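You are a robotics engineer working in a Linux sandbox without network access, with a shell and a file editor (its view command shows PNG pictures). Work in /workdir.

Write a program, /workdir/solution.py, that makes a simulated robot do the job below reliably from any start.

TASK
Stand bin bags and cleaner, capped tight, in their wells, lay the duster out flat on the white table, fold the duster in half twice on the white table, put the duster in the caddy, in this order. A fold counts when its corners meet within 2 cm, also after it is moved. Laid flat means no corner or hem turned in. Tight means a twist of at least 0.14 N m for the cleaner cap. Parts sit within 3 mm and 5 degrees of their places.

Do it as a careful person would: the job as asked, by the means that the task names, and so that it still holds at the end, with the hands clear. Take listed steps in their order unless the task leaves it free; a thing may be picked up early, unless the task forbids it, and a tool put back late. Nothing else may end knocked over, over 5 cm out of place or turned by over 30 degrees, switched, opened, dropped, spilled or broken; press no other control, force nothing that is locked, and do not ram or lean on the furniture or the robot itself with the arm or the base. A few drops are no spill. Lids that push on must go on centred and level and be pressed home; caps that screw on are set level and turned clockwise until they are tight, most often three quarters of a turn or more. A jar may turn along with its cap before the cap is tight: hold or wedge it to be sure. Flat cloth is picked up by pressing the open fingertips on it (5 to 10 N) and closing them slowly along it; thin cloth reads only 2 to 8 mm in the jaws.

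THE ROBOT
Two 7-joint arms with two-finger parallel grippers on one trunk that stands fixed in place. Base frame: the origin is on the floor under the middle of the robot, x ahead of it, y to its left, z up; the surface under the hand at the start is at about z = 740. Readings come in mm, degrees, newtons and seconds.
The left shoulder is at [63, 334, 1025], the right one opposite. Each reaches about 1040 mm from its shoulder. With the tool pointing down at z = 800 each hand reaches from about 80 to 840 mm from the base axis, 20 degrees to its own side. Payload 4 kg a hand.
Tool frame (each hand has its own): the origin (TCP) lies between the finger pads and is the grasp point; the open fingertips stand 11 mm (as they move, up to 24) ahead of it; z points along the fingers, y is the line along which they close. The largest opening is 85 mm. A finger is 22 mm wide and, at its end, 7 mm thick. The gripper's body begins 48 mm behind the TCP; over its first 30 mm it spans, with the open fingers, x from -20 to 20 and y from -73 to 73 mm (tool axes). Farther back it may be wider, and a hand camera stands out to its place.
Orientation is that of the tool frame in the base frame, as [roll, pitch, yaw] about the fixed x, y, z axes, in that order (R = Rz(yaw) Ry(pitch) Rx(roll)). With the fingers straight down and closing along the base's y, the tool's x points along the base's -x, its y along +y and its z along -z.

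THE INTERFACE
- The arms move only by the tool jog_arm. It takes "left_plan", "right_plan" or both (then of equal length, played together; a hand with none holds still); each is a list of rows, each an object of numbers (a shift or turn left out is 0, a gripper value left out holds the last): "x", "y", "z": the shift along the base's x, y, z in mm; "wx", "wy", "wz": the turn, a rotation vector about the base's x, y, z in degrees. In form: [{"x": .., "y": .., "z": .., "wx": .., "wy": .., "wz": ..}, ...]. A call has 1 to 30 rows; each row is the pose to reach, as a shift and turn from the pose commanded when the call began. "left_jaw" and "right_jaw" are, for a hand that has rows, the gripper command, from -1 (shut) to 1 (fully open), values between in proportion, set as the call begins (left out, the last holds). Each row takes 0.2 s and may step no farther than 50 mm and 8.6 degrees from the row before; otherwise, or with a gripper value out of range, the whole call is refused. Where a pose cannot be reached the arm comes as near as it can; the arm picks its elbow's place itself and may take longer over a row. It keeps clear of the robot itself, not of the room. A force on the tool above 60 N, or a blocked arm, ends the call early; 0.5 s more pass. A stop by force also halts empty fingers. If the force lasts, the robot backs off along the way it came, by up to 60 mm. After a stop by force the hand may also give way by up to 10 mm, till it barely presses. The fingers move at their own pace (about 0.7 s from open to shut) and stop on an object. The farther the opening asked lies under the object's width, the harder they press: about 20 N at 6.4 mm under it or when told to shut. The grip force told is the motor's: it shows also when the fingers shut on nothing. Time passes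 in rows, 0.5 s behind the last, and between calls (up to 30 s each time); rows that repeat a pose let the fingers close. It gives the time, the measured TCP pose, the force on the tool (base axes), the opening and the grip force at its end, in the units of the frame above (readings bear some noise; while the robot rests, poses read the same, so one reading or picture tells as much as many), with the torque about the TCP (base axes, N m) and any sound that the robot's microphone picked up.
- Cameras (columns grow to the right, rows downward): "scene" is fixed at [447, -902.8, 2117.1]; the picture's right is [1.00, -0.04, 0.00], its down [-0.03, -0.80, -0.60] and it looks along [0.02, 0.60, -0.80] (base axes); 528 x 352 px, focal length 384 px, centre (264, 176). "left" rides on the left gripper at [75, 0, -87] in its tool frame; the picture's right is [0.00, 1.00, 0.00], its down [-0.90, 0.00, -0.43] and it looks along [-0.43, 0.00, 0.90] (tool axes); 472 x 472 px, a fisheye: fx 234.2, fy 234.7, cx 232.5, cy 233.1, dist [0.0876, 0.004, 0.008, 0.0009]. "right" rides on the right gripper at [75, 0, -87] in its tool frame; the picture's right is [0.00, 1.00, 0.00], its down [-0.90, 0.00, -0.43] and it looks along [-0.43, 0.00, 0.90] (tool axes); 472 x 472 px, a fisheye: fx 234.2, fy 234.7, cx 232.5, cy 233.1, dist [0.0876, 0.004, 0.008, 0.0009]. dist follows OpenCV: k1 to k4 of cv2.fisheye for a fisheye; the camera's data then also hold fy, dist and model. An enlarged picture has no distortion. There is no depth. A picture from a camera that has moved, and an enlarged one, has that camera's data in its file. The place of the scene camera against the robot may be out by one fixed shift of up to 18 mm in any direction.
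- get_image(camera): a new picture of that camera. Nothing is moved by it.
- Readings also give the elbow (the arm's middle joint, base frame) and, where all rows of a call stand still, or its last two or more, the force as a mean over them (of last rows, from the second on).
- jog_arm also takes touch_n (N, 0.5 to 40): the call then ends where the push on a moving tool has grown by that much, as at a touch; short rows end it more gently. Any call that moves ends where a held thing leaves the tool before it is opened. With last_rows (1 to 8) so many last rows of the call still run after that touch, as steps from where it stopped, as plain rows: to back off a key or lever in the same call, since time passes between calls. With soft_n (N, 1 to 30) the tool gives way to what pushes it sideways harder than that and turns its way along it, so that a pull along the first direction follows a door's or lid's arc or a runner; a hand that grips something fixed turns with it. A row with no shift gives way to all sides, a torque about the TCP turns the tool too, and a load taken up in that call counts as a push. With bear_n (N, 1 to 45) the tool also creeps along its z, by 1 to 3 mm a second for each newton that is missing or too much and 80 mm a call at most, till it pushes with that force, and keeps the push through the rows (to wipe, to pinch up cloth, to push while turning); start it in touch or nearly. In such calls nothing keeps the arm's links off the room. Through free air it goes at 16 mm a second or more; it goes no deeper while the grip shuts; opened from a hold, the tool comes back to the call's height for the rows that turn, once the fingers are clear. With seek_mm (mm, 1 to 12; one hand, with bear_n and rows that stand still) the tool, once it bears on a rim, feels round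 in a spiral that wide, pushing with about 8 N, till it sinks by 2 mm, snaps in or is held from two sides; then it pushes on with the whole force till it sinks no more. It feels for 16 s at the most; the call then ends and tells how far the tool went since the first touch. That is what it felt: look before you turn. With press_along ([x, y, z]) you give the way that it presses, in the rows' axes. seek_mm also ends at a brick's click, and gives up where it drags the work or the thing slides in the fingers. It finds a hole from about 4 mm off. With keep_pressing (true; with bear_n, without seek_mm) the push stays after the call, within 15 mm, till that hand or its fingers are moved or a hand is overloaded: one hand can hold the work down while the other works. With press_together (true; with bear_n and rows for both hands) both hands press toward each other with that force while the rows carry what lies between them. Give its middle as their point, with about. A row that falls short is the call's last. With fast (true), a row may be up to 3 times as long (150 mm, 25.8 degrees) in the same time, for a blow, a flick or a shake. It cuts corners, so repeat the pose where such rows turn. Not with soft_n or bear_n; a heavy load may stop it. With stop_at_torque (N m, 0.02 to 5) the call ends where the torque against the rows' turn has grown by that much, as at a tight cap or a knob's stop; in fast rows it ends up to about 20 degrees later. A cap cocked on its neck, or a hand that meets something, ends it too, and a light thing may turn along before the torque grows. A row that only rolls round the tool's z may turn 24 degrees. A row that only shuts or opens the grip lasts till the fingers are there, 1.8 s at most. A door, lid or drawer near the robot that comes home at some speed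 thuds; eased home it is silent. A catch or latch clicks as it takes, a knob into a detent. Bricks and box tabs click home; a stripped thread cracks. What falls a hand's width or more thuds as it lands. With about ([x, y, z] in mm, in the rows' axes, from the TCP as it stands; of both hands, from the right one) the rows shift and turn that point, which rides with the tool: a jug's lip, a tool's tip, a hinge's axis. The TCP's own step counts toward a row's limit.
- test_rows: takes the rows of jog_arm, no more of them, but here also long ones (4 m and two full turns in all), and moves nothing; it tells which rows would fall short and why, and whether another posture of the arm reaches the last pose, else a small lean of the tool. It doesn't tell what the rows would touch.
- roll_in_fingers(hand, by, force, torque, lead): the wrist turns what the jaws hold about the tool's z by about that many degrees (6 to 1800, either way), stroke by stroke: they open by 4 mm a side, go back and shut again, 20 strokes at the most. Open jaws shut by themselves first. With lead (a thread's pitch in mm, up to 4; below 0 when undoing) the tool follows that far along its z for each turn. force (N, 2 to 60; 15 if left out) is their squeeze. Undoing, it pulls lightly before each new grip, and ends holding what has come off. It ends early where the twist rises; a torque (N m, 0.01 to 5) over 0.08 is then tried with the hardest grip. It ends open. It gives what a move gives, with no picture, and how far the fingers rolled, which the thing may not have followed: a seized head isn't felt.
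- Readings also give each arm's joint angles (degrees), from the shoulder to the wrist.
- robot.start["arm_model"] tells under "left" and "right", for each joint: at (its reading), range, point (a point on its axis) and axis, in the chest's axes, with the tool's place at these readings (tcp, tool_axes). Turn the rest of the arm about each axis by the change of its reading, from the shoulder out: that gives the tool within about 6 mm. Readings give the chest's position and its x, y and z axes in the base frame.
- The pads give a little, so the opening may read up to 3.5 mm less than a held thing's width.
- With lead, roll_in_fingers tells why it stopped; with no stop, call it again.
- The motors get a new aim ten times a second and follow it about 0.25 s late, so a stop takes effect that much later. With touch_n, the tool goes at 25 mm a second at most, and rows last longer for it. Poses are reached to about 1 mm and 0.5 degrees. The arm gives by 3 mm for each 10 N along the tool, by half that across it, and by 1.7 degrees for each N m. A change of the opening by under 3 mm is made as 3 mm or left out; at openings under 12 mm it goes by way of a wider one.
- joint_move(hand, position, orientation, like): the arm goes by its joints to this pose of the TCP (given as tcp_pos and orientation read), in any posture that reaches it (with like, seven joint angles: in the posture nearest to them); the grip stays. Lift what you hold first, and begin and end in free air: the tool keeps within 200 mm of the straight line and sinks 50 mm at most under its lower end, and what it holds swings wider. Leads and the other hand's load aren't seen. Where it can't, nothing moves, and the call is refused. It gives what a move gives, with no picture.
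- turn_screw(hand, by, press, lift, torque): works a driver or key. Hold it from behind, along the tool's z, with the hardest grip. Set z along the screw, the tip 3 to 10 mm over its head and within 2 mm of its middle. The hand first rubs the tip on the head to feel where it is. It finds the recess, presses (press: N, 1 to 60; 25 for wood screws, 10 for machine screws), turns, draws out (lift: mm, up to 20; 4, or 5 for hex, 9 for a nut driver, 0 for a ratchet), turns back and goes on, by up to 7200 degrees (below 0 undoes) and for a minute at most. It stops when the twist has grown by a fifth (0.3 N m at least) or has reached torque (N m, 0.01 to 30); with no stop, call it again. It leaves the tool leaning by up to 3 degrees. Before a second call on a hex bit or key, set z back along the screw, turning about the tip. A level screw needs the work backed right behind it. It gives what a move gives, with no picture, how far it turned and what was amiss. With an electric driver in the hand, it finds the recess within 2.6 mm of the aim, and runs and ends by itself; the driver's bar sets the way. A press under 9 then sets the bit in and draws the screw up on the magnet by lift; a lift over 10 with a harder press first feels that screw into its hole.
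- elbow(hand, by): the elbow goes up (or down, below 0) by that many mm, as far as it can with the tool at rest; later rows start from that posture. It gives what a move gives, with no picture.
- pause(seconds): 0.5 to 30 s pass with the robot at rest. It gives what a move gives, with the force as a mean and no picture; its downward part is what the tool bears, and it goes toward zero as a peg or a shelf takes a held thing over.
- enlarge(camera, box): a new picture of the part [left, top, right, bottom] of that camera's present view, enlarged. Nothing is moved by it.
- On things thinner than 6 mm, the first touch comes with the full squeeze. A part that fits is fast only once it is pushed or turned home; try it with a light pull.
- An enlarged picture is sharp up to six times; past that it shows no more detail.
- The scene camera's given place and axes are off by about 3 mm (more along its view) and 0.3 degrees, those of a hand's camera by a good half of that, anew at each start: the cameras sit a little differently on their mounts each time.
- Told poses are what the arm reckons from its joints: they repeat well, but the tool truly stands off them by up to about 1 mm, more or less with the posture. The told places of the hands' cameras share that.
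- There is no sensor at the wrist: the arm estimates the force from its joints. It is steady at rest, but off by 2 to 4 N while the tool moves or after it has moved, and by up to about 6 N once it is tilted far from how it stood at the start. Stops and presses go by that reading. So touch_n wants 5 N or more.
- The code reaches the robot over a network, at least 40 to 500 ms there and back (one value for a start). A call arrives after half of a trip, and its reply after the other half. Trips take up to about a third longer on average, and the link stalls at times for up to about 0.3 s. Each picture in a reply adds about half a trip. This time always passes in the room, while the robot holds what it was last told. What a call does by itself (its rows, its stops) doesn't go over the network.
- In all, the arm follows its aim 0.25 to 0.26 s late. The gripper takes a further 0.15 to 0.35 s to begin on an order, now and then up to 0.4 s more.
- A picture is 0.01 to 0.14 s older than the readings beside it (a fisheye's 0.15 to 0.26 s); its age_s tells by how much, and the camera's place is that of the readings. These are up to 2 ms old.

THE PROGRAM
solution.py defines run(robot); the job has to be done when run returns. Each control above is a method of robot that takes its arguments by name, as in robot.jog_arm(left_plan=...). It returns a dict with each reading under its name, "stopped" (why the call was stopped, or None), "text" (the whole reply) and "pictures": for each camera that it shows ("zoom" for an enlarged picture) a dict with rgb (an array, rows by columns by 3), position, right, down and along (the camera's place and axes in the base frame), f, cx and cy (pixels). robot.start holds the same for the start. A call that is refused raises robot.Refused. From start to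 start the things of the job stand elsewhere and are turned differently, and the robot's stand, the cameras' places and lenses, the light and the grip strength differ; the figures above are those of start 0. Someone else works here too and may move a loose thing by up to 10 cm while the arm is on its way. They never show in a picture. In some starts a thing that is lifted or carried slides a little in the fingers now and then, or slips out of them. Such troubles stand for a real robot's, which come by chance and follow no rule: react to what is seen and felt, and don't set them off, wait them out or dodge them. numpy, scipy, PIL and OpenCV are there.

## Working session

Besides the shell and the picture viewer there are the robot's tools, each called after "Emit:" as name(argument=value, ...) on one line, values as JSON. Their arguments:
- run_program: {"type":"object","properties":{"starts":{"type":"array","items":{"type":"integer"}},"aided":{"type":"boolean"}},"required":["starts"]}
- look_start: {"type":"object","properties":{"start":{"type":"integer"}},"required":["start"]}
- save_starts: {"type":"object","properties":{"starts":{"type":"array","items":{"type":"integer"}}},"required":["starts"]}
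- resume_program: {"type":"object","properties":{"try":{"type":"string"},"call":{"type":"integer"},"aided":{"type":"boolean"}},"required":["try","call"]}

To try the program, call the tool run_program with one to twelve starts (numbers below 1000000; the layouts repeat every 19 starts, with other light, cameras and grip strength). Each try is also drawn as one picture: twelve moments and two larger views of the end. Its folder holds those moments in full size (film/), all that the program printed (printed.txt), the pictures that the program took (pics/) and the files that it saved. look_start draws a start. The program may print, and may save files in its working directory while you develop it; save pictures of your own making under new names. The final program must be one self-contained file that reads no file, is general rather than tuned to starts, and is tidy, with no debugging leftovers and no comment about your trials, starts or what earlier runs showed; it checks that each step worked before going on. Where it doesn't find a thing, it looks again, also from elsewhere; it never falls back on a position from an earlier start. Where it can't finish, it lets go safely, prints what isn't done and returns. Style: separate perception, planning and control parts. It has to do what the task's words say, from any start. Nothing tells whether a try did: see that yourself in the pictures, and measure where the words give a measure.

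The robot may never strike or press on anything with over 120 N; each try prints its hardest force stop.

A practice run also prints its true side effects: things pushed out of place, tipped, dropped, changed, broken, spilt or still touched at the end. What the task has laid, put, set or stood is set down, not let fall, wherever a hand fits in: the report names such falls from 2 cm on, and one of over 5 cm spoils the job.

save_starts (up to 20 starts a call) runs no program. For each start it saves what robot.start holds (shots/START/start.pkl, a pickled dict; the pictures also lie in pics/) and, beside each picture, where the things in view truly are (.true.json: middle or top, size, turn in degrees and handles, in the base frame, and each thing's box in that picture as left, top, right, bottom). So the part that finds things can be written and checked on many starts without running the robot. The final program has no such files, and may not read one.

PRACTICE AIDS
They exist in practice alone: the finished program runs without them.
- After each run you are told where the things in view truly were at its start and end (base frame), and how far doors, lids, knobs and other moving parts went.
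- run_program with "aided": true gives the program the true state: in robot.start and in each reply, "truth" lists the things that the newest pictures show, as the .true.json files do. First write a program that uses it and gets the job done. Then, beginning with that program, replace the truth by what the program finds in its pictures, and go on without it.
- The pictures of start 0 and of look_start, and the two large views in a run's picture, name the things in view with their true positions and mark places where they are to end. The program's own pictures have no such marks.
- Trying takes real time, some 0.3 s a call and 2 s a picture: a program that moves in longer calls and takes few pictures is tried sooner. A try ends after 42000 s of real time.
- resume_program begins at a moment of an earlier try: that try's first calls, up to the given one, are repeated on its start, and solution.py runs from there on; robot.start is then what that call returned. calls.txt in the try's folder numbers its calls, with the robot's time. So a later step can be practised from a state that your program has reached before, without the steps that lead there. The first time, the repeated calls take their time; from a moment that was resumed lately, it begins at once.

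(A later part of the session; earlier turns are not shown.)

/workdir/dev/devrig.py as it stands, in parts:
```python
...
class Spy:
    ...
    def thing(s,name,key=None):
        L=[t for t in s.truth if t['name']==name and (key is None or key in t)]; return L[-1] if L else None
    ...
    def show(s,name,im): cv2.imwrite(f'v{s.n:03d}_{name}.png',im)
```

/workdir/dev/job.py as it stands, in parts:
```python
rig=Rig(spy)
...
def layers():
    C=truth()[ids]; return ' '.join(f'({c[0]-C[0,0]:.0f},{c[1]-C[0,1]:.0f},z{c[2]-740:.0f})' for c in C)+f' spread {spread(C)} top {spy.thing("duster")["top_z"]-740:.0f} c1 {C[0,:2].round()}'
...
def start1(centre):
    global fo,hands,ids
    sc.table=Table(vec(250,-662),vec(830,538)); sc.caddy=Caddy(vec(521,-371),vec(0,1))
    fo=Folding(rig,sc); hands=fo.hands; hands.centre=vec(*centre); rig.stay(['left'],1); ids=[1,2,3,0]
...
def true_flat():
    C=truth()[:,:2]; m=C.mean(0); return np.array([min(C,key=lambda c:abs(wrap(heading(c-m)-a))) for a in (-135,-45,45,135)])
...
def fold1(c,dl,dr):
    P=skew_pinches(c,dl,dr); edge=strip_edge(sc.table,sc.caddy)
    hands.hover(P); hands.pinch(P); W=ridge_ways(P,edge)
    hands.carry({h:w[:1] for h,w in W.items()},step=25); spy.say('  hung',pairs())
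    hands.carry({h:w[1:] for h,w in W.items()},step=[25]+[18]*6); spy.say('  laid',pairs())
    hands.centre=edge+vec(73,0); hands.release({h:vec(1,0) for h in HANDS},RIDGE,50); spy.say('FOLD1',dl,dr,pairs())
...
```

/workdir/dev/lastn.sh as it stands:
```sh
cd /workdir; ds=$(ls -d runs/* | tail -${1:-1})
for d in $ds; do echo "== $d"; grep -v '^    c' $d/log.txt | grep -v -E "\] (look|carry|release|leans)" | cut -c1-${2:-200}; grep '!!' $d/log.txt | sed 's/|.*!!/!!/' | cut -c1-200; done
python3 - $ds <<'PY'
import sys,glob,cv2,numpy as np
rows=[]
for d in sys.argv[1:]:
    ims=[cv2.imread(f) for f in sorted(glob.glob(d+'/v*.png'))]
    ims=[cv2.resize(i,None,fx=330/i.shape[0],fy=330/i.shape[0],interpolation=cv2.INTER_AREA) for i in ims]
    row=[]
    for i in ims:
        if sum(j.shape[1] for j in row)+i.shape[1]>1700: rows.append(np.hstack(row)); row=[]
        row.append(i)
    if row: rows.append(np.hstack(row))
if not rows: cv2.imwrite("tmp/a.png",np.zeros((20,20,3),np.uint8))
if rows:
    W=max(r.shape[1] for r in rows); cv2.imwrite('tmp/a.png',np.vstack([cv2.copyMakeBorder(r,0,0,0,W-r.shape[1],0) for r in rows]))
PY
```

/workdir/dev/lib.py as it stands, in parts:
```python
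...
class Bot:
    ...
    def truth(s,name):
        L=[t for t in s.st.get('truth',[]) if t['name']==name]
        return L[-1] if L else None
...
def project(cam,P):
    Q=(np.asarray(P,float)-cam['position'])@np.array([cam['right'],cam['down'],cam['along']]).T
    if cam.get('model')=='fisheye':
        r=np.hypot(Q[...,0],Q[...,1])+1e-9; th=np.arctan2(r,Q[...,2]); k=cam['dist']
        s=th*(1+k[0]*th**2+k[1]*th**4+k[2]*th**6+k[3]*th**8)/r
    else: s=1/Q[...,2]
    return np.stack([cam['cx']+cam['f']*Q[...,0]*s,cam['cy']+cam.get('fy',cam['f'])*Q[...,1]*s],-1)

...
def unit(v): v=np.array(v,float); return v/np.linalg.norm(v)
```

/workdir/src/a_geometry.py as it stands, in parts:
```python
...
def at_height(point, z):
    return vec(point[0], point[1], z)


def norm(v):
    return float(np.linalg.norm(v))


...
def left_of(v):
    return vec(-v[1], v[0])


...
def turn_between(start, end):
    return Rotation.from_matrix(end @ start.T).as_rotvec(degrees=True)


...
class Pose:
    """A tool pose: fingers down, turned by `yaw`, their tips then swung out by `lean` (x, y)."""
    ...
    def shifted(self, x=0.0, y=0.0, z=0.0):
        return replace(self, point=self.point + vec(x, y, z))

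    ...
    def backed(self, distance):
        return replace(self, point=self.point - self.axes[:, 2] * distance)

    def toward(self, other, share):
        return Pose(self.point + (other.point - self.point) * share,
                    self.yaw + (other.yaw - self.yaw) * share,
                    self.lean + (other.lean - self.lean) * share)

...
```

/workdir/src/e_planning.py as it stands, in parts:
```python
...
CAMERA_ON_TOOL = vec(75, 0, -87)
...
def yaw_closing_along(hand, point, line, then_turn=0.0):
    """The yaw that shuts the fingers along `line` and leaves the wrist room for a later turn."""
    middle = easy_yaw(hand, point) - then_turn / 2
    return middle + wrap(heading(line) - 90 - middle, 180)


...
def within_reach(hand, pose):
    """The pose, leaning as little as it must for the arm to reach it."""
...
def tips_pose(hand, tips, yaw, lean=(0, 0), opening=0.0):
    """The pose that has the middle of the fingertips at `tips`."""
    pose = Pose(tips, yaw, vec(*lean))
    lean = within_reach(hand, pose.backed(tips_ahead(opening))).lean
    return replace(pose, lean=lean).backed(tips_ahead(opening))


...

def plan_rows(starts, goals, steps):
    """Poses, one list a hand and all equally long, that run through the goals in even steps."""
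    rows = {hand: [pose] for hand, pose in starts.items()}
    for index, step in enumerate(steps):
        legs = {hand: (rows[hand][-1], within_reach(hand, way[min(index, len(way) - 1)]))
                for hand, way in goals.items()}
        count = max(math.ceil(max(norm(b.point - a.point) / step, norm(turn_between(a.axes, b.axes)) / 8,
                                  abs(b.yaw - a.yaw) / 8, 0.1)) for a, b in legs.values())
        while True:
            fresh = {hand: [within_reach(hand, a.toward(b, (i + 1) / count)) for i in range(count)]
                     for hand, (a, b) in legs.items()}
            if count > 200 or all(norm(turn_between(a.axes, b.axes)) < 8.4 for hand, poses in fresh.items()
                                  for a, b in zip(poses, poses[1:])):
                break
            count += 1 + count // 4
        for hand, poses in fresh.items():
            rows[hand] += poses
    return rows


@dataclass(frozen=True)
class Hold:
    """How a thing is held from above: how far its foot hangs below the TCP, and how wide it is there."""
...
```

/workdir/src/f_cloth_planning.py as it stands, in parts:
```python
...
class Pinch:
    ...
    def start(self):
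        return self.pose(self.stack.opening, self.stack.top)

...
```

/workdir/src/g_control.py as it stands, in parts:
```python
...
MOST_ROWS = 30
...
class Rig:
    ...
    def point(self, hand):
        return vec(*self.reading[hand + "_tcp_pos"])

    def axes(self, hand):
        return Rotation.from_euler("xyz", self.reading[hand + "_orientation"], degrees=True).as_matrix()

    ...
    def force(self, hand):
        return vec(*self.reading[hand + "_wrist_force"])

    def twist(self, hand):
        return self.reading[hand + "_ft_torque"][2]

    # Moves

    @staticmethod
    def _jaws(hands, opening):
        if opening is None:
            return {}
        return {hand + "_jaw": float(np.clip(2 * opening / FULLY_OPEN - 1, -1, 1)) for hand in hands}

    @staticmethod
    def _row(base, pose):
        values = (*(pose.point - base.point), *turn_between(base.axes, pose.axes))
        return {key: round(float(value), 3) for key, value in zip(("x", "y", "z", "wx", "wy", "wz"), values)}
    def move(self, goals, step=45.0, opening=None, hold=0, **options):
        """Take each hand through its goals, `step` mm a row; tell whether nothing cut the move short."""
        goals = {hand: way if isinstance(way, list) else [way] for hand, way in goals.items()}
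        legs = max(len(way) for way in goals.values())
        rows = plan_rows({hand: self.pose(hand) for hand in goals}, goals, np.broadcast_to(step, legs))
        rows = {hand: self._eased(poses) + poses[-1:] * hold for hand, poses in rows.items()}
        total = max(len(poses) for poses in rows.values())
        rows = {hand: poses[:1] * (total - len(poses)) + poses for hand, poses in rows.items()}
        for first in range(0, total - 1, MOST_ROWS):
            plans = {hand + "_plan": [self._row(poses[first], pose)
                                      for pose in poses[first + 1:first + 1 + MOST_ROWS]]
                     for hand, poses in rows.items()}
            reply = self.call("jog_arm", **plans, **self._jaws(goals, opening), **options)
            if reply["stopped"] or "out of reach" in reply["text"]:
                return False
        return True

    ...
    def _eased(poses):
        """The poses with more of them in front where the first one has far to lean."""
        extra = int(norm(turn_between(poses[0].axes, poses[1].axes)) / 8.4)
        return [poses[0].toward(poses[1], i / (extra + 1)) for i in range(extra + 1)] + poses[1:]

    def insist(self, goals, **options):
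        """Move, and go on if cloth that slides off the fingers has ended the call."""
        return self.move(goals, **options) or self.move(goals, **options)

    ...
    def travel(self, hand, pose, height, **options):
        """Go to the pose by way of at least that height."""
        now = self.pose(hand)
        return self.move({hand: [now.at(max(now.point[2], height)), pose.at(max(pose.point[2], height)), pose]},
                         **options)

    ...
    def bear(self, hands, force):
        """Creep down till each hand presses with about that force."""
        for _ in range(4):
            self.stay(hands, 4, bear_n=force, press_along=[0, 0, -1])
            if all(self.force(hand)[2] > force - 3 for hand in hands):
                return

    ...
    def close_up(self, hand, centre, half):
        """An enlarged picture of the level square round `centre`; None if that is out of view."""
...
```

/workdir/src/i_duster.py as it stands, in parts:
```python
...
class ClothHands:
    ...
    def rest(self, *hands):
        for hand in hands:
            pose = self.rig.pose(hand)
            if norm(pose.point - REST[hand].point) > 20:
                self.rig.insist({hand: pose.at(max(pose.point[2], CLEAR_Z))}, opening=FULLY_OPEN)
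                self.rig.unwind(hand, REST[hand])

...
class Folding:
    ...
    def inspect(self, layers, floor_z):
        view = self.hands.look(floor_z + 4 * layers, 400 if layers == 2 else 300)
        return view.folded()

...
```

```bash
cd /workdir && sh dev/lastn.sh 3 260
```

```text
== runs/076_start1
[1 t=452 r=4] START (0,0,z37) (-1,-5,z37) (-2,-4,z7) (4,-10,z6) spread 11 top 40 c1 [439. 272.]
[1 t=452 r=4] VARIANT 0
[2 t=454 r=9] open14 (0,0,z35) (3,-13,z40) (3,-13,z7) (9,-19,z6) spread 21 top 43 c1 [434. 281.] 14.8
[3 t=455 r=13] open24 (0,0,z34) (3,-14,z39) (3,-12,z7) (9,-18,z6) spread 20 top 43 c1 [434. 280.]
[4 t=457 r=16] side (0,0,z36) (1,-12,z42) (4,-15,z7) (10,-21,z6) spread 23 top 42 c1 [433. 283.]
[5 t=458 r=20] side (0,0,z36) (3,-12,z41) (3,-14,z7) (9,-20,z6) spread 22 top 42 c1 [434. 282.]
[6 t=460 r=23] side (0,0,z26) (3,-18,z19) (1,-9,z7) (8,-15,z6) spread 18 top 42 c1 [435. 277.]
[7 t=461 r=24] FOLD2 (0,0,z26) (3,-18,z19) (1,-9,z7) (8,-15,z6) spread 18 top 42 c1 [435. 277.]
[9 t=470 r=30] REFUSED jog_arm row 22 steps farther than a row can; nothing moved
[9 t=470 r=30] Traceback (most recent call last):
  File "/workdir/src/g_control.py", line 31, in call
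    reply = getattr(self.robot, name)(**arguments)
  File "/workdir/dev/devrig.py", line 18, in call
    try: r=getattr(s._r,name)(**k)
           ~~~~~~~~~~~~~~~~~~^^^^^
           ~~~~~~~~~~~~^^
Refused: row 22 steps farther than a row can; nothing moved

The above exception was the direct cause of the following exception:

Traceback (most recent call last):
  File "/workdir/dev/exp6.py", line 30, in run
    exec(TRIALS,{**globals(),**locals()})
    ~~~~^^^^^^^^^^^^^^^^^^^^^^^^^^^^^^^^^
  File "<string>", line 11, in <module>
  File "<string>", line 74, in section
  File "/workdir/src/g_control.py", line 109, in travel
    return self.move({hand: [now.at(max(now.point[2], height)), pose.at(max(pose.point[2], height)), pose]},
           ~~~~~~~~~^^^^^^^^^^^^^^^^^^^^^^^^^^^^^^^^^^^^^^^^^^^^^^^^^^^^^^^^^^^^^^^^^^^^^^^^^^^^^^^^^^^^^^^^
  File "/workdir/src/g_control.py", line 83, in move
    reply = self.call("jog_arm", **plans, **self._jaws(goals, opening), **options)
  File "/workdir/src/g_control.py", line 33, in call
    raise Trouble(f"the robot refused {name} ({refusal})") from refusal
sol.Trouble: the robot refused jog_arm (row 22 steps farther than a row can; nothing moved)

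== runs/077_start1
[1 t=452 r=4] START (0,0,z37) (-1,-5,z37) (-2,-4,z7) (4,-10,z6) spread 11 top 40 c1 [439. 272.]
[1 t=452 r=4] VARIANT 1
[2 t=473 r=78] waited (0,0,z37) (-1,-5,z37) (-2,-4,z7) (4,-10,z6) spread 11 top 40 c1 [439. 272.]
[3 t=475 r=84] open14 (0,0,z35) (3,-13,z40) (3,-13,z7) (9,-19,z6) spread 21 top 43 c1 [434. 281.] 14.8
[4 t=476 r=88] open24 (0,0,z34) (3,-14,z39) (3,-12,z7) (9,-18,z6) spread 20 top 42 c1 [434. 280.]
[5 t=478 r=91] side (0,0,z36) (2,-12,z42) (4,-15,z7) (10,-21,z6) spread 23 top 42 c1 [433. 283.]
[6 t=479 r=94] side (0,0,z35) (3,-12,z40) (3,-13,z7) (9,-19,z6) spread 21 top 42 c1 [434. 281.]
[7 t=481 r=97] side (0,0,z26) (3,-18,z19) (1,-9,z7) (8,-15,z6) spread 18 top 41 c1 [435. 277.]
[8 t=482 r=97] FOLD2 (0,0,z26) (3,-18,z19) (1,-9,z7) (8,-15,z6) spread 18 top 42 c1 [435. 277.]
[10 t=491 r=103] REFUSED jog_arm row 22 steps farther than a row can; nothing moved
[10 t=491 r=103] Traceback (most recent call last):
  File "/workdir/src/g_control.py", line 31, in call
    reply = getattr(self.robot, name)(**arguments)
  File "/workdir/dev/devrig.py", line 18, in call
    try: r=getattr(s._r,name)(**k)
           ~~~~~~~~~~~~~~~~~~^^^^^
           ~~~~~~~~~~~~^^
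Refused: row 22 steps farther than a row can; nothing moved

The above exception was the direct cause of the following exception:

Traceback (most recent call last):
  File "/workdir/dev/exp6.py", line 30, in run
    exec(TRIALS,{**globals(),**locals()})
    ~~~~^^^^^^^^^^^^^^^^^^^^^^^^^^^^^^^^^
  File "<string>", line 11, in <module>
  File "<string>", line 74, in section
  File "/workdir/src/g_control.py", line 109, in travel
    return self.move({hand: [now.at(max(now.point[2], height)), pose.at(max(pose.point[2], height)), pose]},
           ~~~~~~~~~^^^^^^^^^^^^^^^^^^^^^^^^^^^^^^^^^^^^^^^^^^^^^^^^^^^^^^^^^^^^^^^^^^^^^^^^^^^^^^^^^^^^^^^^
  File "/workdir/src/g_control.py", line 83, in move
    reply = self.call("jog_arm", **plans, **self._jaws(goals, opening), **options)
  File "/workdir/src/g_control.py", line 33, in call
    raise Trouble(f"the robot refused {name} ({refusal})") from refusal
sol.Trouble: the robot refused jog_arm (row 22 steps farther than a row can; nothing moved)

== runs/078_start1
[1 t=452 r=4] START (0,0,z37) (-1,-5,z37) (-2,-4,z7) (4,-10,z6) spread 11 top 40 c1 [439. 272.]
[1 t=452 r=4] VARIANT 2
[2 t=454 r=10] roll -25 (0,0,z38) (-1,-5,z37) (0,7,z7) (6,3,z5) spread 12 top 42 c1 [439. 247.]
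[3 t=455 r=15] roll -25 (0,0,z38) (-1,-5,z38) (0,16,z7) (7,12,z5) spread 21 top 40 c1 [439. 222.]
[4 t=457 r=22] roll 25 (0,0,z37) (-1,-5,z37) (-2,5,z8) (4,0,z5) spread 10 top 42 c1 [439. 247.]
[5 t=458 r=28] roll 25 (0,0,z38) (-1,-4,z37) (-5,3,z8) (1,-3,z6) spread 8 top 45 c1 [439. 272.]
[6 t=460 r=34] open14 (0,0,z43) (-2,-5,z40) (-2,1,z8) (4,-5,z5) spread 8 top 43 c1 [436. 274.] 14.8
[7 t=462 r=38] open24 (0,0,z42) (0,-6,z39) (0,3,z8) (6,-3,z6) spread 9 top 43 c1 [434. 272.]
[8 t=463 r=42] side (0,0,z43) (-6,-9,z40) (6,-4,z8) (11,-10,z5) spread 17 top 43 c1 [428. 279.]
[9 t=465 r=45] side (0,0,z43) (-5,-6,z42) (5,-2,z8) (11,-8,z5) spread 16 top 43 c1 [429. 277.]
[10 t=466 r=48] side (0,0,z40) (-5,-6,z40) (3,0,z8) (9,-6,z5) spread 14 top 40 c1 [431. 275.]
[11 t=468 r=51] FOLD2 (0,0,z26) (-3,-12,z14) (6,5,z6) (12,-1,z4) spread 19 top 38 c1 [428. 270.]
[13 t=476 r=56] REFUSED jog_arm row 22 steps farther than a row can; nothing moved
[13 t=476 r=56] Traceback (most recent call last):
  File "/workdir/src/g_control.py", line 31, in call
    reply = getattr(self.robot, name)(**arguments)
  File "/workdir/dev/devrig.py", line 18, in call
    try: r=getattr(s._r,name)(**k)
           ~~~~~~~~~~~~~~~~~~^^^^^
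           ~~~~~~~~~~~~^^
Refused: row 22 steps farther than a row can; nothing moved

The above exception was the direct cause of the following exception:

Traceback (most recent call last):
  File "/workdir/dev/exp6.py", line 30, in run
    exec(TRIALS,{**globals(),**locals()})
    ~~~~^^^^^^^^^^^^^^^^^^^^^^^^^^^^^^^^^
  File "<string>", line 11, in <module>
  File "<string>", line 74, in section
  File "/workdir/src/g_control.py", line 109, in travel
    return self.move({hand: [now.at(max(now.point[2], height)), pose.at(max(pose.point[2], height)), pose]},
           ~~~~~~~~~^^^^^^^^^^^^^^^^^^^^^^^^^^^^^^^^^^^^^^^^^^^^^^^^^^^^^^^^^^^^^^^^^^^^^^^^^^^^^^^^^^^^^^^^
  File "/workdir/src/g_control.py", line 83, in move
    reply = self.call("jog_arm", **plans, **self._jaws(goals, opening), **options)
  File "/workdir/src/g_control.py", line 33, in call
    raise Trouble(f"the robot refused {name} ({refusal})") from refusal
sol.Trouble: the robot refused jog_arm (row 22 steps farther than a row can; nothing moved)
```

View /workdir/tmp/a.png

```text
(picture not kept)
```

```bash
cd /workdir && grep -n "^def " dev/common.py && sed -n '/^def feed/,/^def [a-z]*(/p;/^def ease/,/^def [a-z]*(/p;/^def fence/,/^def [a-z]*(/p;/^def rehang/,/^def [a-z]*(/p' dev/common.py | cut -c1-220; for n in 048 049 051 052 053 054 055; do echo == $n; grep -v '^    c' runs/${n}_start1/log.txt | grep -v -E "\] (look|carry|release|pinch)" | cut -d']' -f2- | cut -c1-130 | head -8; done
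```

```text
2:def looked(a,v):
8:def snap(name,cam='scene',box=None):
11:def scene_zoom(name,point,half=45):
14:def ridge_pair(ends,inward,stack,tilt=0):
20:def drape(P,trail,mid,stops):
24:def slip_off(opening=30):
28:def iron(P,trail,low,opening=30,first=10,last=22,force=6):
37:def drape2(P,mid,stops,turn):
49:def quiet_drape(P,trail,mid,stops):
52:def stackup(trail):
56:def variant(options):
62:def layers(ids,ax=(0,1)):
65:def strip_ids():
68:def side_look(name,point,hand='left',yaw=270,dist=150,half=60):
72:def stack_views(name,corner,floor=TABLE_Z):
88:def fold_pinch(view,stack=FOURFOLD):
93:def tidy(lean,end_lean=15,drag=60,lift=65,stack=FOURFOLD,drop=8):
102:def feed(pin,way,opening,delta,force=5,drop=-3,hand='left',layers_=4):
111:def arch(p,goal,shares,lean=10,height=85):
117:def flip1(c,skew=12,stack=SINGLE,inset=22,lean=10,over=0,rel=None):
127:def pairs():
130:def flip2(st=DOUBLE,over=0,lean=10,rel=None,near=22,far=128,dx=0):
140:def press(point,hand='left',force=6,yaw=None,slide=(0,0)):
145:def ease(delta,force=5,start=24,dx=26,hand='right',drop=-3):
156:def rehang(side='second',lean=13,end_lean=13,bite=50,hand='right',to=None):
169:def fence(push,xin=22):
178:def flip2b(along=60,end=-60,over=0,st=DOUBLE,hand='left',dx=0,open_to=26,height=85):
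191:def flip1c(c,skew=0,conv=16,stack=SINGLE,inset=22,lean=10,over=0,rel=None):
200:def side_pinch(v,inward,aside,stack,hand='right'):
204:def transfer(inward,aside=0,stack=FOURFOLD,lean=13,drop=8):
214:def slide_pack(overhang=40,y=370,force=5,hand='left'):
221:def edge_take(L=70,az=-65,grip=(22,-42),hand='left'):
228:def edge_lay(u,yaw,p,L=62,hang=25,grip=(22,-42),hand='left',z_end=40):
237:def edge_take(y,L=68,az=-75,deep=36,gap=5,hand='left'):
245:def edge_lay(u,yaw,p,L=55,roll=65,hand='left',z_end=38,end=(-73,24)):
255:def edge_lay(u,yaw,p,L=55,roll=55,hand='left',z_end=38,end=(-70,24),lean=48):
def feed(pin,way,opening,delta,force=5,drop=-3,hand='left',layers_=4):
    st=Stack(layers_,opening-8,drop,opening-delta)
    p=Pinch(hand,pin,way,yaw_closing_along(hand,pin,way),st)
    hands.hover({hand:p}); rig.move({hand:p.start.shifted(z=10)},step=20); rig.bear([hand],force); spy.say('  pressed',layers(ids),rig.point(hand),rig.force(hand))
    for k in (0.5,1):
        w=opening-delta*k; hands._slide({hand:p},w,w,force); spy.say('  slid',layers(ids),rig.opening(hand))
    snap('fed',hand)
    rig.move({hand:rig.pose(hand).shifted(z=20)},step=8); rig.insist({hand:rig.pose(hand).shifted(z=60)},step=20); rig.stay([hand],5)
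    spy.say('FED',layers(ids))
def arch(p,goal,shares,lean=10,height=85):
def ease(delta,force=5,start=24,dx=26,hand='right',drop=-3):
    """pin B's protruding right end, slide A inward by opening"""
    C=truth()[ids][:,:2]; left=unit(C[0]-C[3]); ahead=-left_of(left)
    pin=C[3]+ahead*dx+left*9
    p=Pinch(hand,pin,-left,yaw_closing_along(hand,pin,left),Stack(2,start-8,drop,start))
    hands.hover({hand:p}); rig.move({hand:p.start.shifted(z=4)},step=20); rig.bear([hand],force); spy.say('  pressed',pairs(),rig.point(hand),rig.force(hand)); snap('ease0',hand)
    for k in (0.33,0.66,1):
        w=start+delta*k; hands._slide({hand:p},w,w,force,shares=(0,0.5,1)); spy.say('  slid',pairs(),rig.opening(hand),truth()[ids[3]])
    snap('eased',hand)
    rig.move({hand:rig.pose(hand).shifted(z=20)},step=8); rig.insist({hand:rig.pose(hand).shifted(z=60)},step=20)
    spy.say('EASED',pairs())
def rehang(side='second',lean=13,end_lean=13,bite=50,hand='right',to=None):
def rehang(side='second',lean=13,end_lean=13,bite=50,hand='right',to=None):
    v=hands.look(z=TABLE_Z+14,distance=300); st=replace(FOURFOLD,bite=bite)
    if side=='second': p=fold_pinch(v,st)
    else:
        o=v.outline(); m=(o.min(0)+o.max(0))/2; f=o[(np.abs(o[:,1]-m[1])<40)&(o[:,0]>m[0])]
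        sl,x=np.polyfit(f[:,1]-m[1],f[:,0],1); p=Pinch.on_edge(hand,vec(x,m[1]),unit(vec(-1,sl)),stack=st)
    hands.hover({p.hand:p}); hands.pinch({p.hand:p},force=8); spy.say('  pinched',layers(ids))
    T=p.inward; end=p.pin if to is None else to
    W=lambda L:{p.hand:[tips_pose(p.hand,at_height(end+T*a,TABLE_Z+z),p.yaw,T*l) for a,z,l in L]}
    hands.carry(W(((20,80,13),(90,150,13))),step=30); spy.say('  hung',layers(ids))
    hands.carry(W(((130,112,lean),(90,92,lean),(50,62,lean),(10,30,lean),(0,20,end_lean))),step=20); spy.say('  laid',layers(ids))
    hands.centre=end+T*25
    hands.release({p.hand:-T},replace(FOURFOLD,drop=8),60,force=7); spy.say('REHANG',side,lean,layers(ids))
def fence(push,xin=22):
def fence(push,xin=22):
    v=hands.look(z=TABLE_Z+14,distance=300); o=v.outline(); C=truth()[ids]; x=C[:,0].max()+xin+10
    y0=o[np.abs(o[:,0]-x)<25][:,1].min(); y1=C[:,1].max()
    A={'left':tips_pose('left',vec(x,y1+12,TABLE_Z+2.5),270,opening=24),'right':tips_pose('right',vec(x,y0-14,TABLE_Z+2.5),90,opening=24)}
    rig.move({h:[p.at(CLEAR_Z),p.shifted(z=40)] for h,p in A.items()},opening=24,hold=1); rig.move(A,step=10,hold=1)
    for k in (0.4,0.7,1):
        rig.move({'left':A['left'].shifted(y=-push*k)},step=4,hold=1); spy.say('  pushed',push*k,layers(ids))
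    snap('pushed','left'); snap('pushed_r','right')
    rig.insist({h:[rig.pose(h).shifted(y=s*12),rig.pose(h).shifted(y=s*25,z=60)] for h,s in zip(HANDS,(1,-1))},step=[6,30]); spy.say('FENCE',layers(ids))
def flip2b(along=60,end=-60,over=0,st=DOUBLE,hand='left',dx=0,open_to=26,height=85):
    C=truth()[ids][:,:2]; left=unit(C[0]-C[3]); ahead=-left_of(left)
    edge=C[3]+ahead*along+left*min((C[2]-C[3])@left,0)
    p=Pinch.on_edge(hand,edge,left,stack=st)
    hands.hover({hand:p}); hands.pinch({hand:p}); spy.say('pinched',pairs(),rig.opening(hand))
    start=at_height(p.pin,st.top); goal=at_height(C[0]+ahead*(along+dx)+left*(over-st.bite),TABLE_Z+29); W=[]
    for s in np.arange(1,11)/10:
        g=s/2+(1-math.cos(math.pi*s))/4
        W.append(tips_pose(hand,start+(goal-start)*g+vec(0,0,height*math.sin(math.pi*s)),p.yaw,left*end*min(max((s-0.2)/0.6,0),1)))
    hands.carry({hand:W},step=[40]*8+[20]*2); spy.say('held',layers(ids),rig.pose(hand).lean); snap('held2',hand); scene_zoom('held2s',goal,40)
    rig.move({hand:rig.pose(hand).shifted(z=6)},opening=open_to,hold=2); spy.say('opened',layers(ids))
    rig.insist({hand:rig.pose(hand).shifted(*left*65,6)},step=10); spy.say('backed',layers(ids))
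    rig.insist({hand:rig.pose(hand).shifted(z=80)}); hands.centre=C[0]+(ahead-left)*73; spy.say('FOLD2',layers(ids))
def flip1c(c,skew=0,conv=16,stack=SINGLE,inset=22,lean=10,over=0,rel=None):
    left=unit(c[3]+c[2]-c[0]-c[1]); back=left_of(left)
    ends={'left':c[2]-left*inset+back*stack.bite,'right':c[1]+left*inset+back*stack.bite}
    P={h:replace(p,centred=False) for h,p in ridge_pair(ends,back,stack).items()}
    hands.hover(P); hands.pinch(P)
    G={'left':c[3]-left*(inset+conv/2),'right':c[0]+left*(inset+conv/2)}
    hands.carry({h:arch(p,at_height(G[h]+left*skew-back*(stack.bite-over),TABLE_Z+13),np.arange(1,11)/10,lean) for h,p in P.items()},step=[40]*8+[20]*2)
    spy.say('held',pairs()); hands.centre=c.mean(0)+back*73
    hands.release({h:back for h in HANDS},rel or replace(SINGLE,drop=-4),70); spy.say('FOLD1',pairs())
def side_pinch(v,inward,aside,stack,hand='right'):
    o=v.outline(); m=(o.min(0)+o.max(0))/2; u=left_of(inward); a=(o-m)@u; d=(o-m)@inward
    k=(np.abs(a)<45)&(d<0); sl,d0=np.polyfit(a[k],d[k],1)
    return Pinch.on_edge(hand,m+u*aside+inward*(d0+sl*aside),unit(inward-u*sl),stack=stack),m
def transfer(inward,aside=0,stack=FOURFOLD,lean=13,drop=8):
== 048
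 [[428. 163. 743.]


] (0,0,z3) (11,35,z3) (12,36,z9) (2,27,z17) spread 38 top 44 c1 [417. 128.]
   pinched (0,0,z3) (7,36,z3) (8,37,z8) (0,26,z19) spread 38 top 47 c1 [411. 123.]
   dragged (0,0,z3) (8,35,z3) (10,38,z8) (3,26,z19) spread 39 top 60 c1 [414.  83.]
   laid (0,0,z3) (8,35,z3) (9,38,z8) (2,24,z21) spread 39 top 52 c1 [414.  82.]
 TIDY -25 (0,0,z3) (7,35,z3) (8,37,z8) (2,22,z18) spread 38 top 45 c1 [411.  86.]
== 049
 [[445. 153. 743.]


] (0,0,z3) (-3,4,z8) (-9,30,z25) (0,6,z37) spread 31 top 42 c1 [445. 153.]
   pressed (0,0,z3) (-2,5,z7) (-9,33,z11) (1,4,z38) spread 34 top 41 c1 [444. 152.] [460.1 144.7 773. ] [-2.2 -0.4  2.6]
   slid (0,0,z3) (-2,5,z7) (-7,32,z6) (0,3,z41) spread 33 top 41 c1 [446. 161.] 51.8
   slid (0,0,z3) (-2,2,z7) (-6,27,z4) (1,1,z48) spread 28 top 48 c1 [445. 167.] 42.5
 FED (0,0,z3) (-4,4,z8) (-7,33,z10) (-1,6,z40) spread 34 top 40 c1 [446. 174.]
== 051
 [[ 322.  122.  743.]


] ('left', '(7,11,z15)', 'right', '(-19,18,z19)')
   pressed ('left', '(7,11,z15)', 'right', '(-14,18,z23)') [ 330.1 -152.   770.3] [-1.  -1.   2.7]
   slid ('left', '(7,11,z15)', 'right', '(-13,19,z22)') 28.4 [ 303. -170.  743.]
   slid ('left', '(7,11,z15)', 'right', '(-15,22,z20)') 33.5 [ 304. -169.  743.]
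   slid ('left', '(7,11,z15)', 'right', '(-16,24,z18)') 38.2 [ 304. -167.  742.]
== 052
 (0,0,z3) (11,35,z3) (12,36,z9) (2,27,z17) spread 38 top 44 c1 [417. 128.]
 VARIANT 0
   pinched (0,0,z3) (7,36,z3) (8,38,z8) (1,26,z19) spread 39 top 49 c1 [412. 123.]
   hung (0,0,z39) (-7,14,z32) (-2,27,z32) (-14,42,z51) spread 44 top 181 c1 [425. 109.]
   laid (0,0,z4) (7,28,z5) (11,33,z9) (6,20,z21) spread 35 top 54 c1 [415. 139.]
 REHANG second 13 (0,0,z4) (7,28,z4) (11,33,z9) (3,16,z18) spread 35 top 43 c1 [414. 143.]
   pinched (0,0,z4) (7,28,z5) (11,33,z10) (4,15,z20) spread 35 top 49 c1 [415. 143.]
   hung (0,0,z31) (-2,30,z30) (4,48,z28) (-18,74,z60) spread 76 top 182 c1 [426. 101.]
== 053
 (0,0,z3) (11,35,z3) (12,36,z9) (2,27,z17) spread 38 top 44 c1 [417. 128.]
 VARIANT 1
   pinched (0,0,z3) (12,34,z3) (12,35,z9) (4,27,z18) spread 37 top 76 c1 [419. 131.]
   hung (0,0,z35) (0,27,z56) (-8,24,z58) (-23,20,z60) spread 30 top 199 c1 [426. 147.]
   laid (0,0,z3) (4,27,z4) (-3,22,z9) (-4,17,z22) spread 27 top 74 c1 [425. 144.]
 REHANG first 13 (0,0,z3) (5,27,z3) (-1,22,z8) (-1,18,z20) spread 27 top 37 c1 [424. 145.]
   pinched (0,0,z3) (5,27,z3) (-1,22,z8) (-1,18,z20) spread 27 top 54 c1 [427. 146.]
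   hung (0,0,z24) (10,29,z47) (0,29,z47) (-13,30,z55) spread 33 top 189 c1 [430. 136.]
== 054
 (0,0,z3) (11,35,z3) (12,36,z9) (2,27,z17) spread 38 top 44 c1 [417. 128.]
 VARIANT 2
   pushed 12.8 (0,0,z3) (10,28,z2) (11,31,z5) (1,26,z17) spread 33 top 42 c1 [418. 123.]
   pushed 22.4 (0,0,z7) (10,25,z2) (10,28,z5) (0,22,z16) spread 30 top 40 c1 [418. 117.]
   pushed 32 (0,0,z8) (10,22,z2) (11,24,z5) (1,15,z19) spread 26 top 45 c1 [418. 111.]
 FENCE (0,0,z3) (10,28,z3) (10,35,z7) (3,26,z13) spread 36 top 39 c1 [415. 112.]
   pushed 15.200000000000001 (0,0,z5) (10,26,z2) (10,31,z3) (2,26,z14) spread 33 top 38 c1 [415. 102.]
   pushed 26.599999999999998 (0,0,z8) (9,23,z2) (10,29,z3) (2,22,z12) spread 31 top 37 c1 [417.  92.]
== 055
 Traceback (most recent call last):
  File "/workdir/dev/exp6.py", line 30, in run
    exec(TRIALS,{**globals(),**locals()})
    ~~~~^^^^^^^^^^^^^^^^^^^^^^^^^^^^^^^^^
  File "<string>", line 7, in <module>
  File "<string>", line 195, in flip1c
  File "/workdir/dev/exp6.py", line 24, in g
    try: r=f(self,*a,**k)
```

```bash
cd /workdir && grep '^    c' runs/078_start1/log.txt | tail -3 | cut -c1-220; cat dev/lib.py | head -30; cat dev/viz.py; sed -i 's/grep -v -E "\\] (look|carry|release|leans)"/grep -v -E "\\] (look|carry|release|leans)|^  |^$|^The above"/' dev/lastn.sh; head -2 dev/lastn.sh
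```

```text
    c10 t=466.1 jog_arm  |l n=3 p=[405.3,264.2,790.4] f=[0.2,1.6,0.9] tz=-0.03 o=23.8 g=0.0 j=[90,75,56,116,0,39,-37] # [[440,269,745],[431,275,780],[426,269,780],[434,275,748]] open=0.26 top=780
    c11 t=467.6 jog_arm  |l n=2 p=[386.1,264.8,870.4] f=[-1.4,0.8,-0.4] tz=-0.36 o=23.8 g=0.0 j=[96,65,64,120,5,44,-33] # [[440,269,744],[428,270,766],[425,258,754],[434,275,746]] open=0.27 top=778
    c12 t=476.3 jog_arm left_jaw=1.0 |l n=30 p=[363.0,265.0,899.9] f=[0.3,0.6,1.9] tz=-0.06 o=85.3 g=0.0 j=[96,42,48,133,39,41,-87] # [[440,269,744],[428,270,766],[425,258,754],[434,275,746]] open=0.27 top=778
import time, math
import numpy as np, cv2
from scipy.spatial.transform import Rotation as Rot
R0=np.diag([-1.,1.,-1.])
def rv(v): return Rot.from_rotvec(np.radians(v)).as_matrix()
def rz(a): return rv([0,0,a])
def down(yaw=0., lean=0., toward=0.):
    """fingers down; tips lean by `lean` deg toward azimuth `toward`"""
    t=np.radians(toward)
    return rv(lean*np.array([np.sin(t),-np.cos(t),0]))@rz(yaw)@R0
def jaw(mm): return float(np.clip(mm/42.5-1,-1,1))
def A(*x): return np.array(x,float)
class Bot:
    def __init__(s,robot):
        s.r=robot; s.st=dict(robot.start); s.t0=time.time(); s.n=0
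    def upd(s,r):
        s.st.update({k:v for k,v in r.items() if k!='pictures'}); return r
    def call(s,name,**k):
        s.n+=1
        return s.upd(getattr(s.r,name)(**k))
    def p(s,h): return np.array(s.st[h+'_tcp_pos'],float)
    def R(s,h): return Rot.from_euler('xyz',s.st[h+'_orientation'],degrees=True).as_matrix()
    def truth(s,name):
        L=[t for t in s.st.get('truth',[]) if t['name']==name]
        return L[-1] if L else None
    def log(s,msg=''):
        o=f"[{s.n} t={s.st['t']:.1f} real={time.time()-s.t0:.0f}] {msg}"
        for h in ('left','right'):
            o+=f"\n    {h[0]} p={s.st[h+'_tcp_pos']} o={s.st[h+'_orientation']} f={s.st[h+'_wrist_force']} open={s.st[h+'_opening']} g={s.st[h+'_grip_force']} j={[round(a) for a in s.st[h+'_joint angles']]}"
        if s.st.get('stopped'): o+='\n    STOPPED '+str(s.st['stopped'])
import json, glob, os, sys, cv2, numpy as np
def load_src(parts=None):
    import types
    m=types.ModuleType('sol'); sys.modules['sol']=m
    for f in sorted(glob.glob('/workdir/src/*.py')):
        exec(compile(open(f).read(),f,'exec'),m.__dict__)
    return m
def load_pic(S,f,gains=None):
    d=json.load(open(f[:-4]+'.json')); d['rgb']=cv2.imread(f)[...,::-1].copy(); d['rgb']=d['rgb']*(gains if gains is not None else 1); return S.Camera(d)
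def draw(v,corners=(),truth=(),gain=1.4,scale=1):
    im=np.clip(v.rgb[...,::-1]*gain,0,255).astype(np.uint8).copy()
    if scale!=1: im=cv2.resize(im,None,fx=scale,fy=scale,interpolation=cv2.INTER_CUBIC)
    px=lambda p: tuple(int(round(a)) for a in (v.cell(np.array(p)[:2])[::-1]+0.5)*scale-0.5)
    for i,t in enumerate(truth):
        t=v.camera.slide(np.array(t,float),v.z); cv2.circle(im,px(t),7,(255,255,0),1); cv2.putText(im,str(i),px(t+[-6,6,0]),0,0.4,(255,255,0),1)
    for c in corners:
        for h in c.hems: cv2.line(im,px(c.tip),px(c.tip[:2]+18*np.array([np.cos(np.radians(h)),np.sin(np.radians(h))])),(0,0,255),1)
        cv2.putText(im,f'{c.score:.2f}',px(c.tip[:2]+[14,4]),0,0.4,(0,255,255),1)
    return im
def grid(ims,cols):
    H=max(i.shape[0] for i in ims); W=max(i.shape[1] for i in ims)
    ims=[cv2.copyMakeBorder(i if i.ndim==3 else cv2.cvtColor(i,cv2.COLOR_GRAY2BGR),0,H-i.shape[0],0,W-i.shape[1],cv2.BORDER_CONSTANT) for i in ims]
    cols=min(cols,len(ims))
    while len(ims)%cols: ims.append(np.zeros_like(ims[0]))
    return np.vstack([np.hstack(ims[j:j+cols]) for j in range(0,len(ims),cols)])
cd /workdir; ds=$(ls -d runs/* | tail -${1:-1})
for d in $ds; do echo "== $d"; grep -v '^    c' $d/log.txt | grep -v -E "\] (look|carry|release|leans)|^  |^$|^The above" | cut -c1-${2:-200}; grep '!!' $d/log.txt | sed 's/|.*!!/!!/' | cut -c1-200; done
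```

```bash
cd /workdir && python3 - <<'EOF'
import re
p='src/e_planning.py'; s=open(p).read()
a=s.index('def plan_rows'); b=s.index('@dataclass(frozen=True)\nclass Hold')
s=s[:a]+'''def rows_needed(start, end, step):
    return math.ceil(max(norm(end.point - start.point) / step, norm(turn_between(start.axes, end.axes)) / 8,
                         abs(end.yaw - start.yaw) / 8, 0.1) - 1e-6)


def plan_rows(starts, goals, steps):
    """Poses, one list a hand and all equally long, that run through the goals in even steps."""
    rows = {hand: [pose] for hand, pose in starts.items()}

    def parts(ends, step):
        begins = {hand: rows[hand][-1] for hand in ends}
        count = max(rows_needed(begins[hand], end, step) for hand, end in ends.items())
        return [{hand: begins[hand].toward(end, (i + 1) / count) for hand, end in ends.items()} for i in range(count)]

    def reachable(poses):
        return {hand: within_reach(hand, pose) for hand, pose in poses.items()}

    for index, step in enumerate(steps):
        for part in parts(reachable({hand: way[min(index, len(way) - 1)] for hand, way in goals.items()}), step):
            for row in parts(reachable(part), 49):
                for hand, pose in row.items():
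                    rows[hand].append(pose)
    return rows


'''+s[b:]
open(p,'w').write(s)
p='src/g_control.py'; s=open(p).read()
s=s.replace('''        rows = {hand: self._eased(poses) + poses[-1:] * hold for hand, poses in rows.items()}
        total = max(len(poses) for poses in rows.values())
        rows = {hand: poses[:1] * (total - len(poses)) + poses for hand, poses in rows.items()}
        for first in range(0, total - 1, MOST_ROWS):''','''        rows = {hand: poses + poses[-1:] * hold for hand, poses in rows.items()}
        for first in range(0, max(map(len, rows.values())) - 1, MOST_ROWS):''')
a=s.index('    @staticmethod\n    def _eased'); b=s.index('    def insist')
s=s[:a]+s[b:]
open(p,'w').write(s)
EOF
cat >> dev/job.py <<'EOF'
def profile(name,target,half=95):
    hands.rest('left'); t=at_height(target,TABLE_Z+18)
    eye=t+vec(-150,0,105); pose=Pose(eye,90,vec(0,25)); pose=replace(pose,point=eye-pose.axes@CAMERA_ON_TOOL)
    pose=Pose(eye,180,vec(-5,20)); pose=replace(pose,point=eye-pose.axes@CAMERA_ON_TOOL)
    pose=Pose(eye+vec(0,0,25),360,vec(0,10)); pose=replace(pose,point=pose.point-pose.axes@CAMERA_ON_TOOL)
    rig.travel('right',pose,900,opening=85,hold=2); c=rig.close_up('right',t,(60,half))
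    v,u=np.mgrid[-55:30:0.25,-half:half:0.25]; P=t+u[...,None]*vec(0,-1,0)+v[...,None]*vec(0,0,-1); px=c.project(P).astype(np.float32)
    im=cv2.remap(np.clip(c.rgb*1.8,0,255).astype(np.uint8)[...,::-1],px[...,0],px[...,1],cv2.INTER_CUBIC); spy.show(name,im); hands.rest('right')
EOF
cat > tmp/trials.py <<'EOF'
exec(open('/workdir/dev/job.py').read())
start1((500,340)); spy.say('START',layers())
C=truth()[ids]; profile('sec',C[3,:2]+vec(-3,75)); fo.inspect(4,TABLE_Z)
EOF
```

```text
(no output)
```

Emit:
resume_program(try="076_start1", call=218, aided=true)

```text
start 1: the program ran to its end; ended at 493 s after 13 calls; force stops 0; side effects: bag roll on the floor; picture: runs/079_start1/film.png
truly, at the start (base frame, mm): cleaner bottle middle [336.0, -506.0, 810.0], turned 162.0 degrees; bin bag roll middle [316.0, -121.0, 800.0], turned 118.0 degrees; cleaner cap middle [328.0, -226.0, 750.0], turned -66.0 degrees; duster middle [457.0, 269.0, 761.0], its own corners [[342.0, 227.0, 769.0], [453.0, 182.0, 748.0], [472.0, 230.0, 788.0], [485.0, 421.0, 743.0]], 31% lying open; white table top [540.0, -60.0, 740.0], turned -90.0 degrees; caddy top [520.0, -330.0, 744.0], turned -90.0 degrees; rag middle [471.0, -829.0, 752.0], its own corners [[425.0, -764.0, 743.0], [420.0, -775.0, 749.0], [398.0, -780.0, 743.0], [413.0, -769.0, 758.0]], 31% lying open; order thirteen bag middle [660.0, -800.0, 868.0], turned -87.0 degrees; order fifteen bag middle [660.0, -925.0, 868.0], turned -85.0 degrees
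truly, at the end (base frame, mm): cleaner bottle middle [336.0, -506.0, 810.0], turned 162.0 degrees; cleaner cap middle [328.0, -226.0, 750.0], turned -66.0 degrees; duster middle [504.0, 337.0, 754.0], its own corners [[443.0, 262.0, 746.0], [435.0, 277.0, 766.0], [438.0, 259.0, 759.0], [436.0, 268.0, 747.0]], 28% lying open; white table top [540.0, -60.0, 740.0], turned -90.0 degrees; caddy top [520.0, -330.0, 744.0], turned -90.0 degrees; caddy middle [520.0, -370.0, 762.0], turned -90.0 degrees
```

Emit:
resume_program(try="078_start1", call=222, aided=true)

```text
start 1: the program ran to its end; ended at 499 s after 13 calls; force stops 0; side effects: bag roll on the floor; picture: runs/080_start1/film.png
truly, at the start (base frame, mm): cleaner bottle middle [336.0, -506.0, 810.0], turned 162.0 degrees; bin bag roll middle [316.0, -121.0, 800.0], turned 118.0 degrees; cleaner cap middle [328.0, -226.0, 750.0], turned -66.0 degrees; duster middle [457.0, 269.0, 761.0], its own corners [[342.0, 227.0, 769.0], [453.0, 182.0, 748.0], [472.0, 230.0, 788.0], [485.0, 421.0, 743.0]], 31% lying open; white table top [540.0, -60.0, 740.0], turned -90.0 degrees; caddy top [520.0, -330.0, 744.0], turned -90.0 degrees; rag middle [471.0, -829.0, 752.0], its own corners [[425.0, -764.0, 743.0], [420.0, -775.0, 749.0], [398.0, -780.0, 743.0], [413.0, -769.0, 758.0]], 31% lying open; order thirteen bag middle [660.0, -800.0, 868.0], turned -87.0 degrees; order fifteen bag middle [660.0, -925.0, 868.0], turned -85.0 degrees
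truly, at the end (base frame, mm): cleaner bottle middle [336.0, -506.0, 810.0], turned 162.0 degrees; cleaner cap middle [328.0, -226.0, 750.0], turned -66.0 degrees; duster middle [508.0, 327.0, 755.0], its own corners [[440.0, 269.0, 744.0], [428.0, 270.0, 766.0], [425.0, 258.0, 754.0], [434.0, 275.0, 746.0]], 27% lying open; white table top [540.0, -60.0, 740.0], turned -90.0 degrees; caddy top [520.0, -330.0, 744.0], turned -90.0 degrees; caddy middle [520.0, -370.0, 762.0], turned -90.0 degrees
```

```bash
cd /workdir && sh dev/lastn.sh 2 260
```

```text
== runs/079_start1
[1 t=462 r=1] START (0,0,z26) (3,-18,z19) (1,-9,z7) (8,-15,z6) spread 18 top 42 c1 [435. 277.]
== runs/080_start1
[1 t=469 r=1] START (0,0,z26) (-3,-12,z14) (6,5,z6) (12,-1,z4) spread 19 top 38 c1 [428. 270.]
```

View /workdir/tmp/a.png

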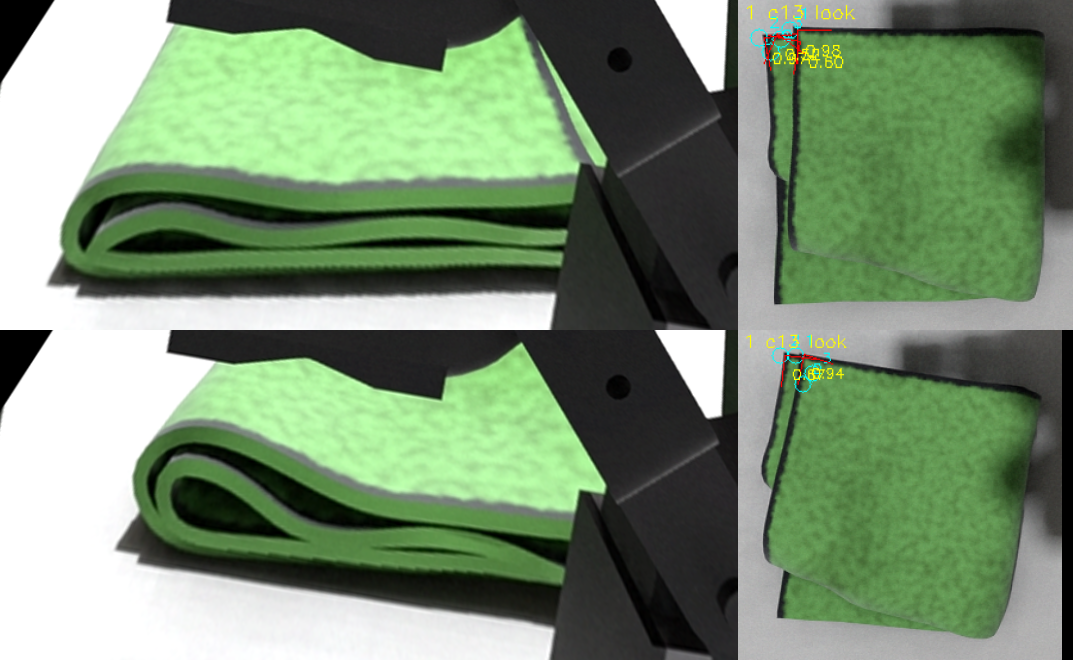

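```bash
cd /workdir && cat >> dev/job.py <<'EOF'
def shear():
    c=true_flat(); d=unit(c[2]+c[3]-c[0]-c[1]); return f'pred a {(c[3]-c[2])@d:.0f} b {(c[0]-c[1])@d:.0f} diag {norm(c[2]-c[0]):.0f} {norm(c[3]-c[1]):.0f} sides {[round(norm(c[i]-c[i-1])) for i in range(4)]} top {spy.thing("duster")["top_z"]-740:.0f}'
def stretch(il,ir,by,force=6,inset=38):
    c=true_flat(); d=unit(c[il]-c[ir]); P={'left':(c[il]-d*inset,d),'right':(c[ir]+d*inset,-d)}
    def at(h,s,z): p,w=P[h]; return tips_pose(h,at_height(p+w*s,z),yaw_closing_along(h,p,left_of(w)),opening=20)
    rig.move({h:[at(h,0,CLEAR_Z),at(h,0,TABLE_Z+40)] for h in HANDS},opening=20); rig.move({h:at(h,0,TABLE_Z+8) for h in HANDS},step=12); rig.bear(HANDS,force)
    z={h:rig.pose(h).backed(-24).point[2] for h in HANDS}
    rig.move({h:at(h,by/2,z[h]) for h in HANDS},step=2,hold=2,bear_n=force,press_along=[0,0,-1]); spy.say(' pulled',shear(),rig.force('left'),rig.force('right'))
    rig.insist({h:[rig.pose(h).shifted(z=r) for r in (15,80)] for h in HANDS},step=[8,40]); spy.say('STRETCH',il,ir,by,shear())
EOF
cat > tmp/trials.py <<'EOF'
exec(open('/workdir/dev/job.py').read())
start1((470,0)); spy.say('START',shear())
stretch(2,0,12); stretch(2,0,24); stretch(3,1,24); stretch(2,0,24)
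fold1(true_flat(),0,0)
EOF
```

```text
(no output)
```

Emit:
resume_program(try="038_start1", call=152, aided=true)

```text
refused: try: one of 069_start1, 070_start1, 071_start1, 072_start1, 073_start1, 074_start1, 075_start1, 076_start1, 077_start1, 078_start1, 079_start1, 080_start1
```

```bash
cd /workdir && sh dev/lastn.sh 1 260
```

```text
== runs/080_start1
[1 t=469 r=1] START (0,0,z26) (-3,-12,z14) (6,5,z6) (12,-1,z4) spread 19 top 38 c1 [428. 270.]
```

Emit:
resume_program(try="071_start1", call=152, aided=true)

```text
start 1: the program ran to its end; ended at 410 s after 36 calls; force stops 0; side effects: bag roll on the floor; picture: runs/081_start1/film.png
truly, at the start (base frame, mm): cleaner bottle middle [336.0, -506.0, 810.0], turned 162.0 degrees; bin bag roll middle [316.0, -121.0, 800.0], turned 118.0 degrees; cleaner cap middle [328.0, -226.0, 750.0], turned -66.0 degrees; duster middle [457.0, 269.0, 761.0], its own corners [[342.0, 227.0, 769.0], [453.0, 182.0, 748.0], [472.0, 230.0, 788.0], [485.0, 421.0, 743.0]], 31% lying open; white table top [540.0, -60.0, 740.0], turned -90.0 degrees; caddy top [520.0, -330.0, 744.0], turned -90.0 degrees; rag middle [471.0, -829.0, 752.0], its own corners [[425.0, -764.0, 743.0], [420.0, -775.0, 749.0], [398.0, -780.0, 743.0], [413.0, -769.0, 758.0]], 31% lying open; order thirteen bag middle [660.0, -800.0, 868.0], turned -87.0 degrees; order fifteen bag middle [660.0, -925.0, 868.0], turned -85.0 degrees
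truly, at the end (base frame, mm): cleaner bottle middle [336.0, -506.0, 810.0], turned 162.0 degrees; bin bag roll middle [727.0, -605.0, 18.0], turned 144.0 degrees; cleaner cap middle [328.0, -226.0, 750.0], turned -66.0 degrees; duster middle [443.0, 16.0, 747.0], its own corners [[381.0, -132.0, 743.0], [381.0, 167.0, 743.0], [376.0, 161.0, 745.0], [376.0, -134.0, 748.0]], 51% lying open; white table top [540.0, -60.0, 740.0], turned -90.0 degrees; caddy top [520.0, -330.0, 744.0], turned -90.0 degrees; caddy middle [520.0, -370.0, 762.0], turned -90.0 degrees
```

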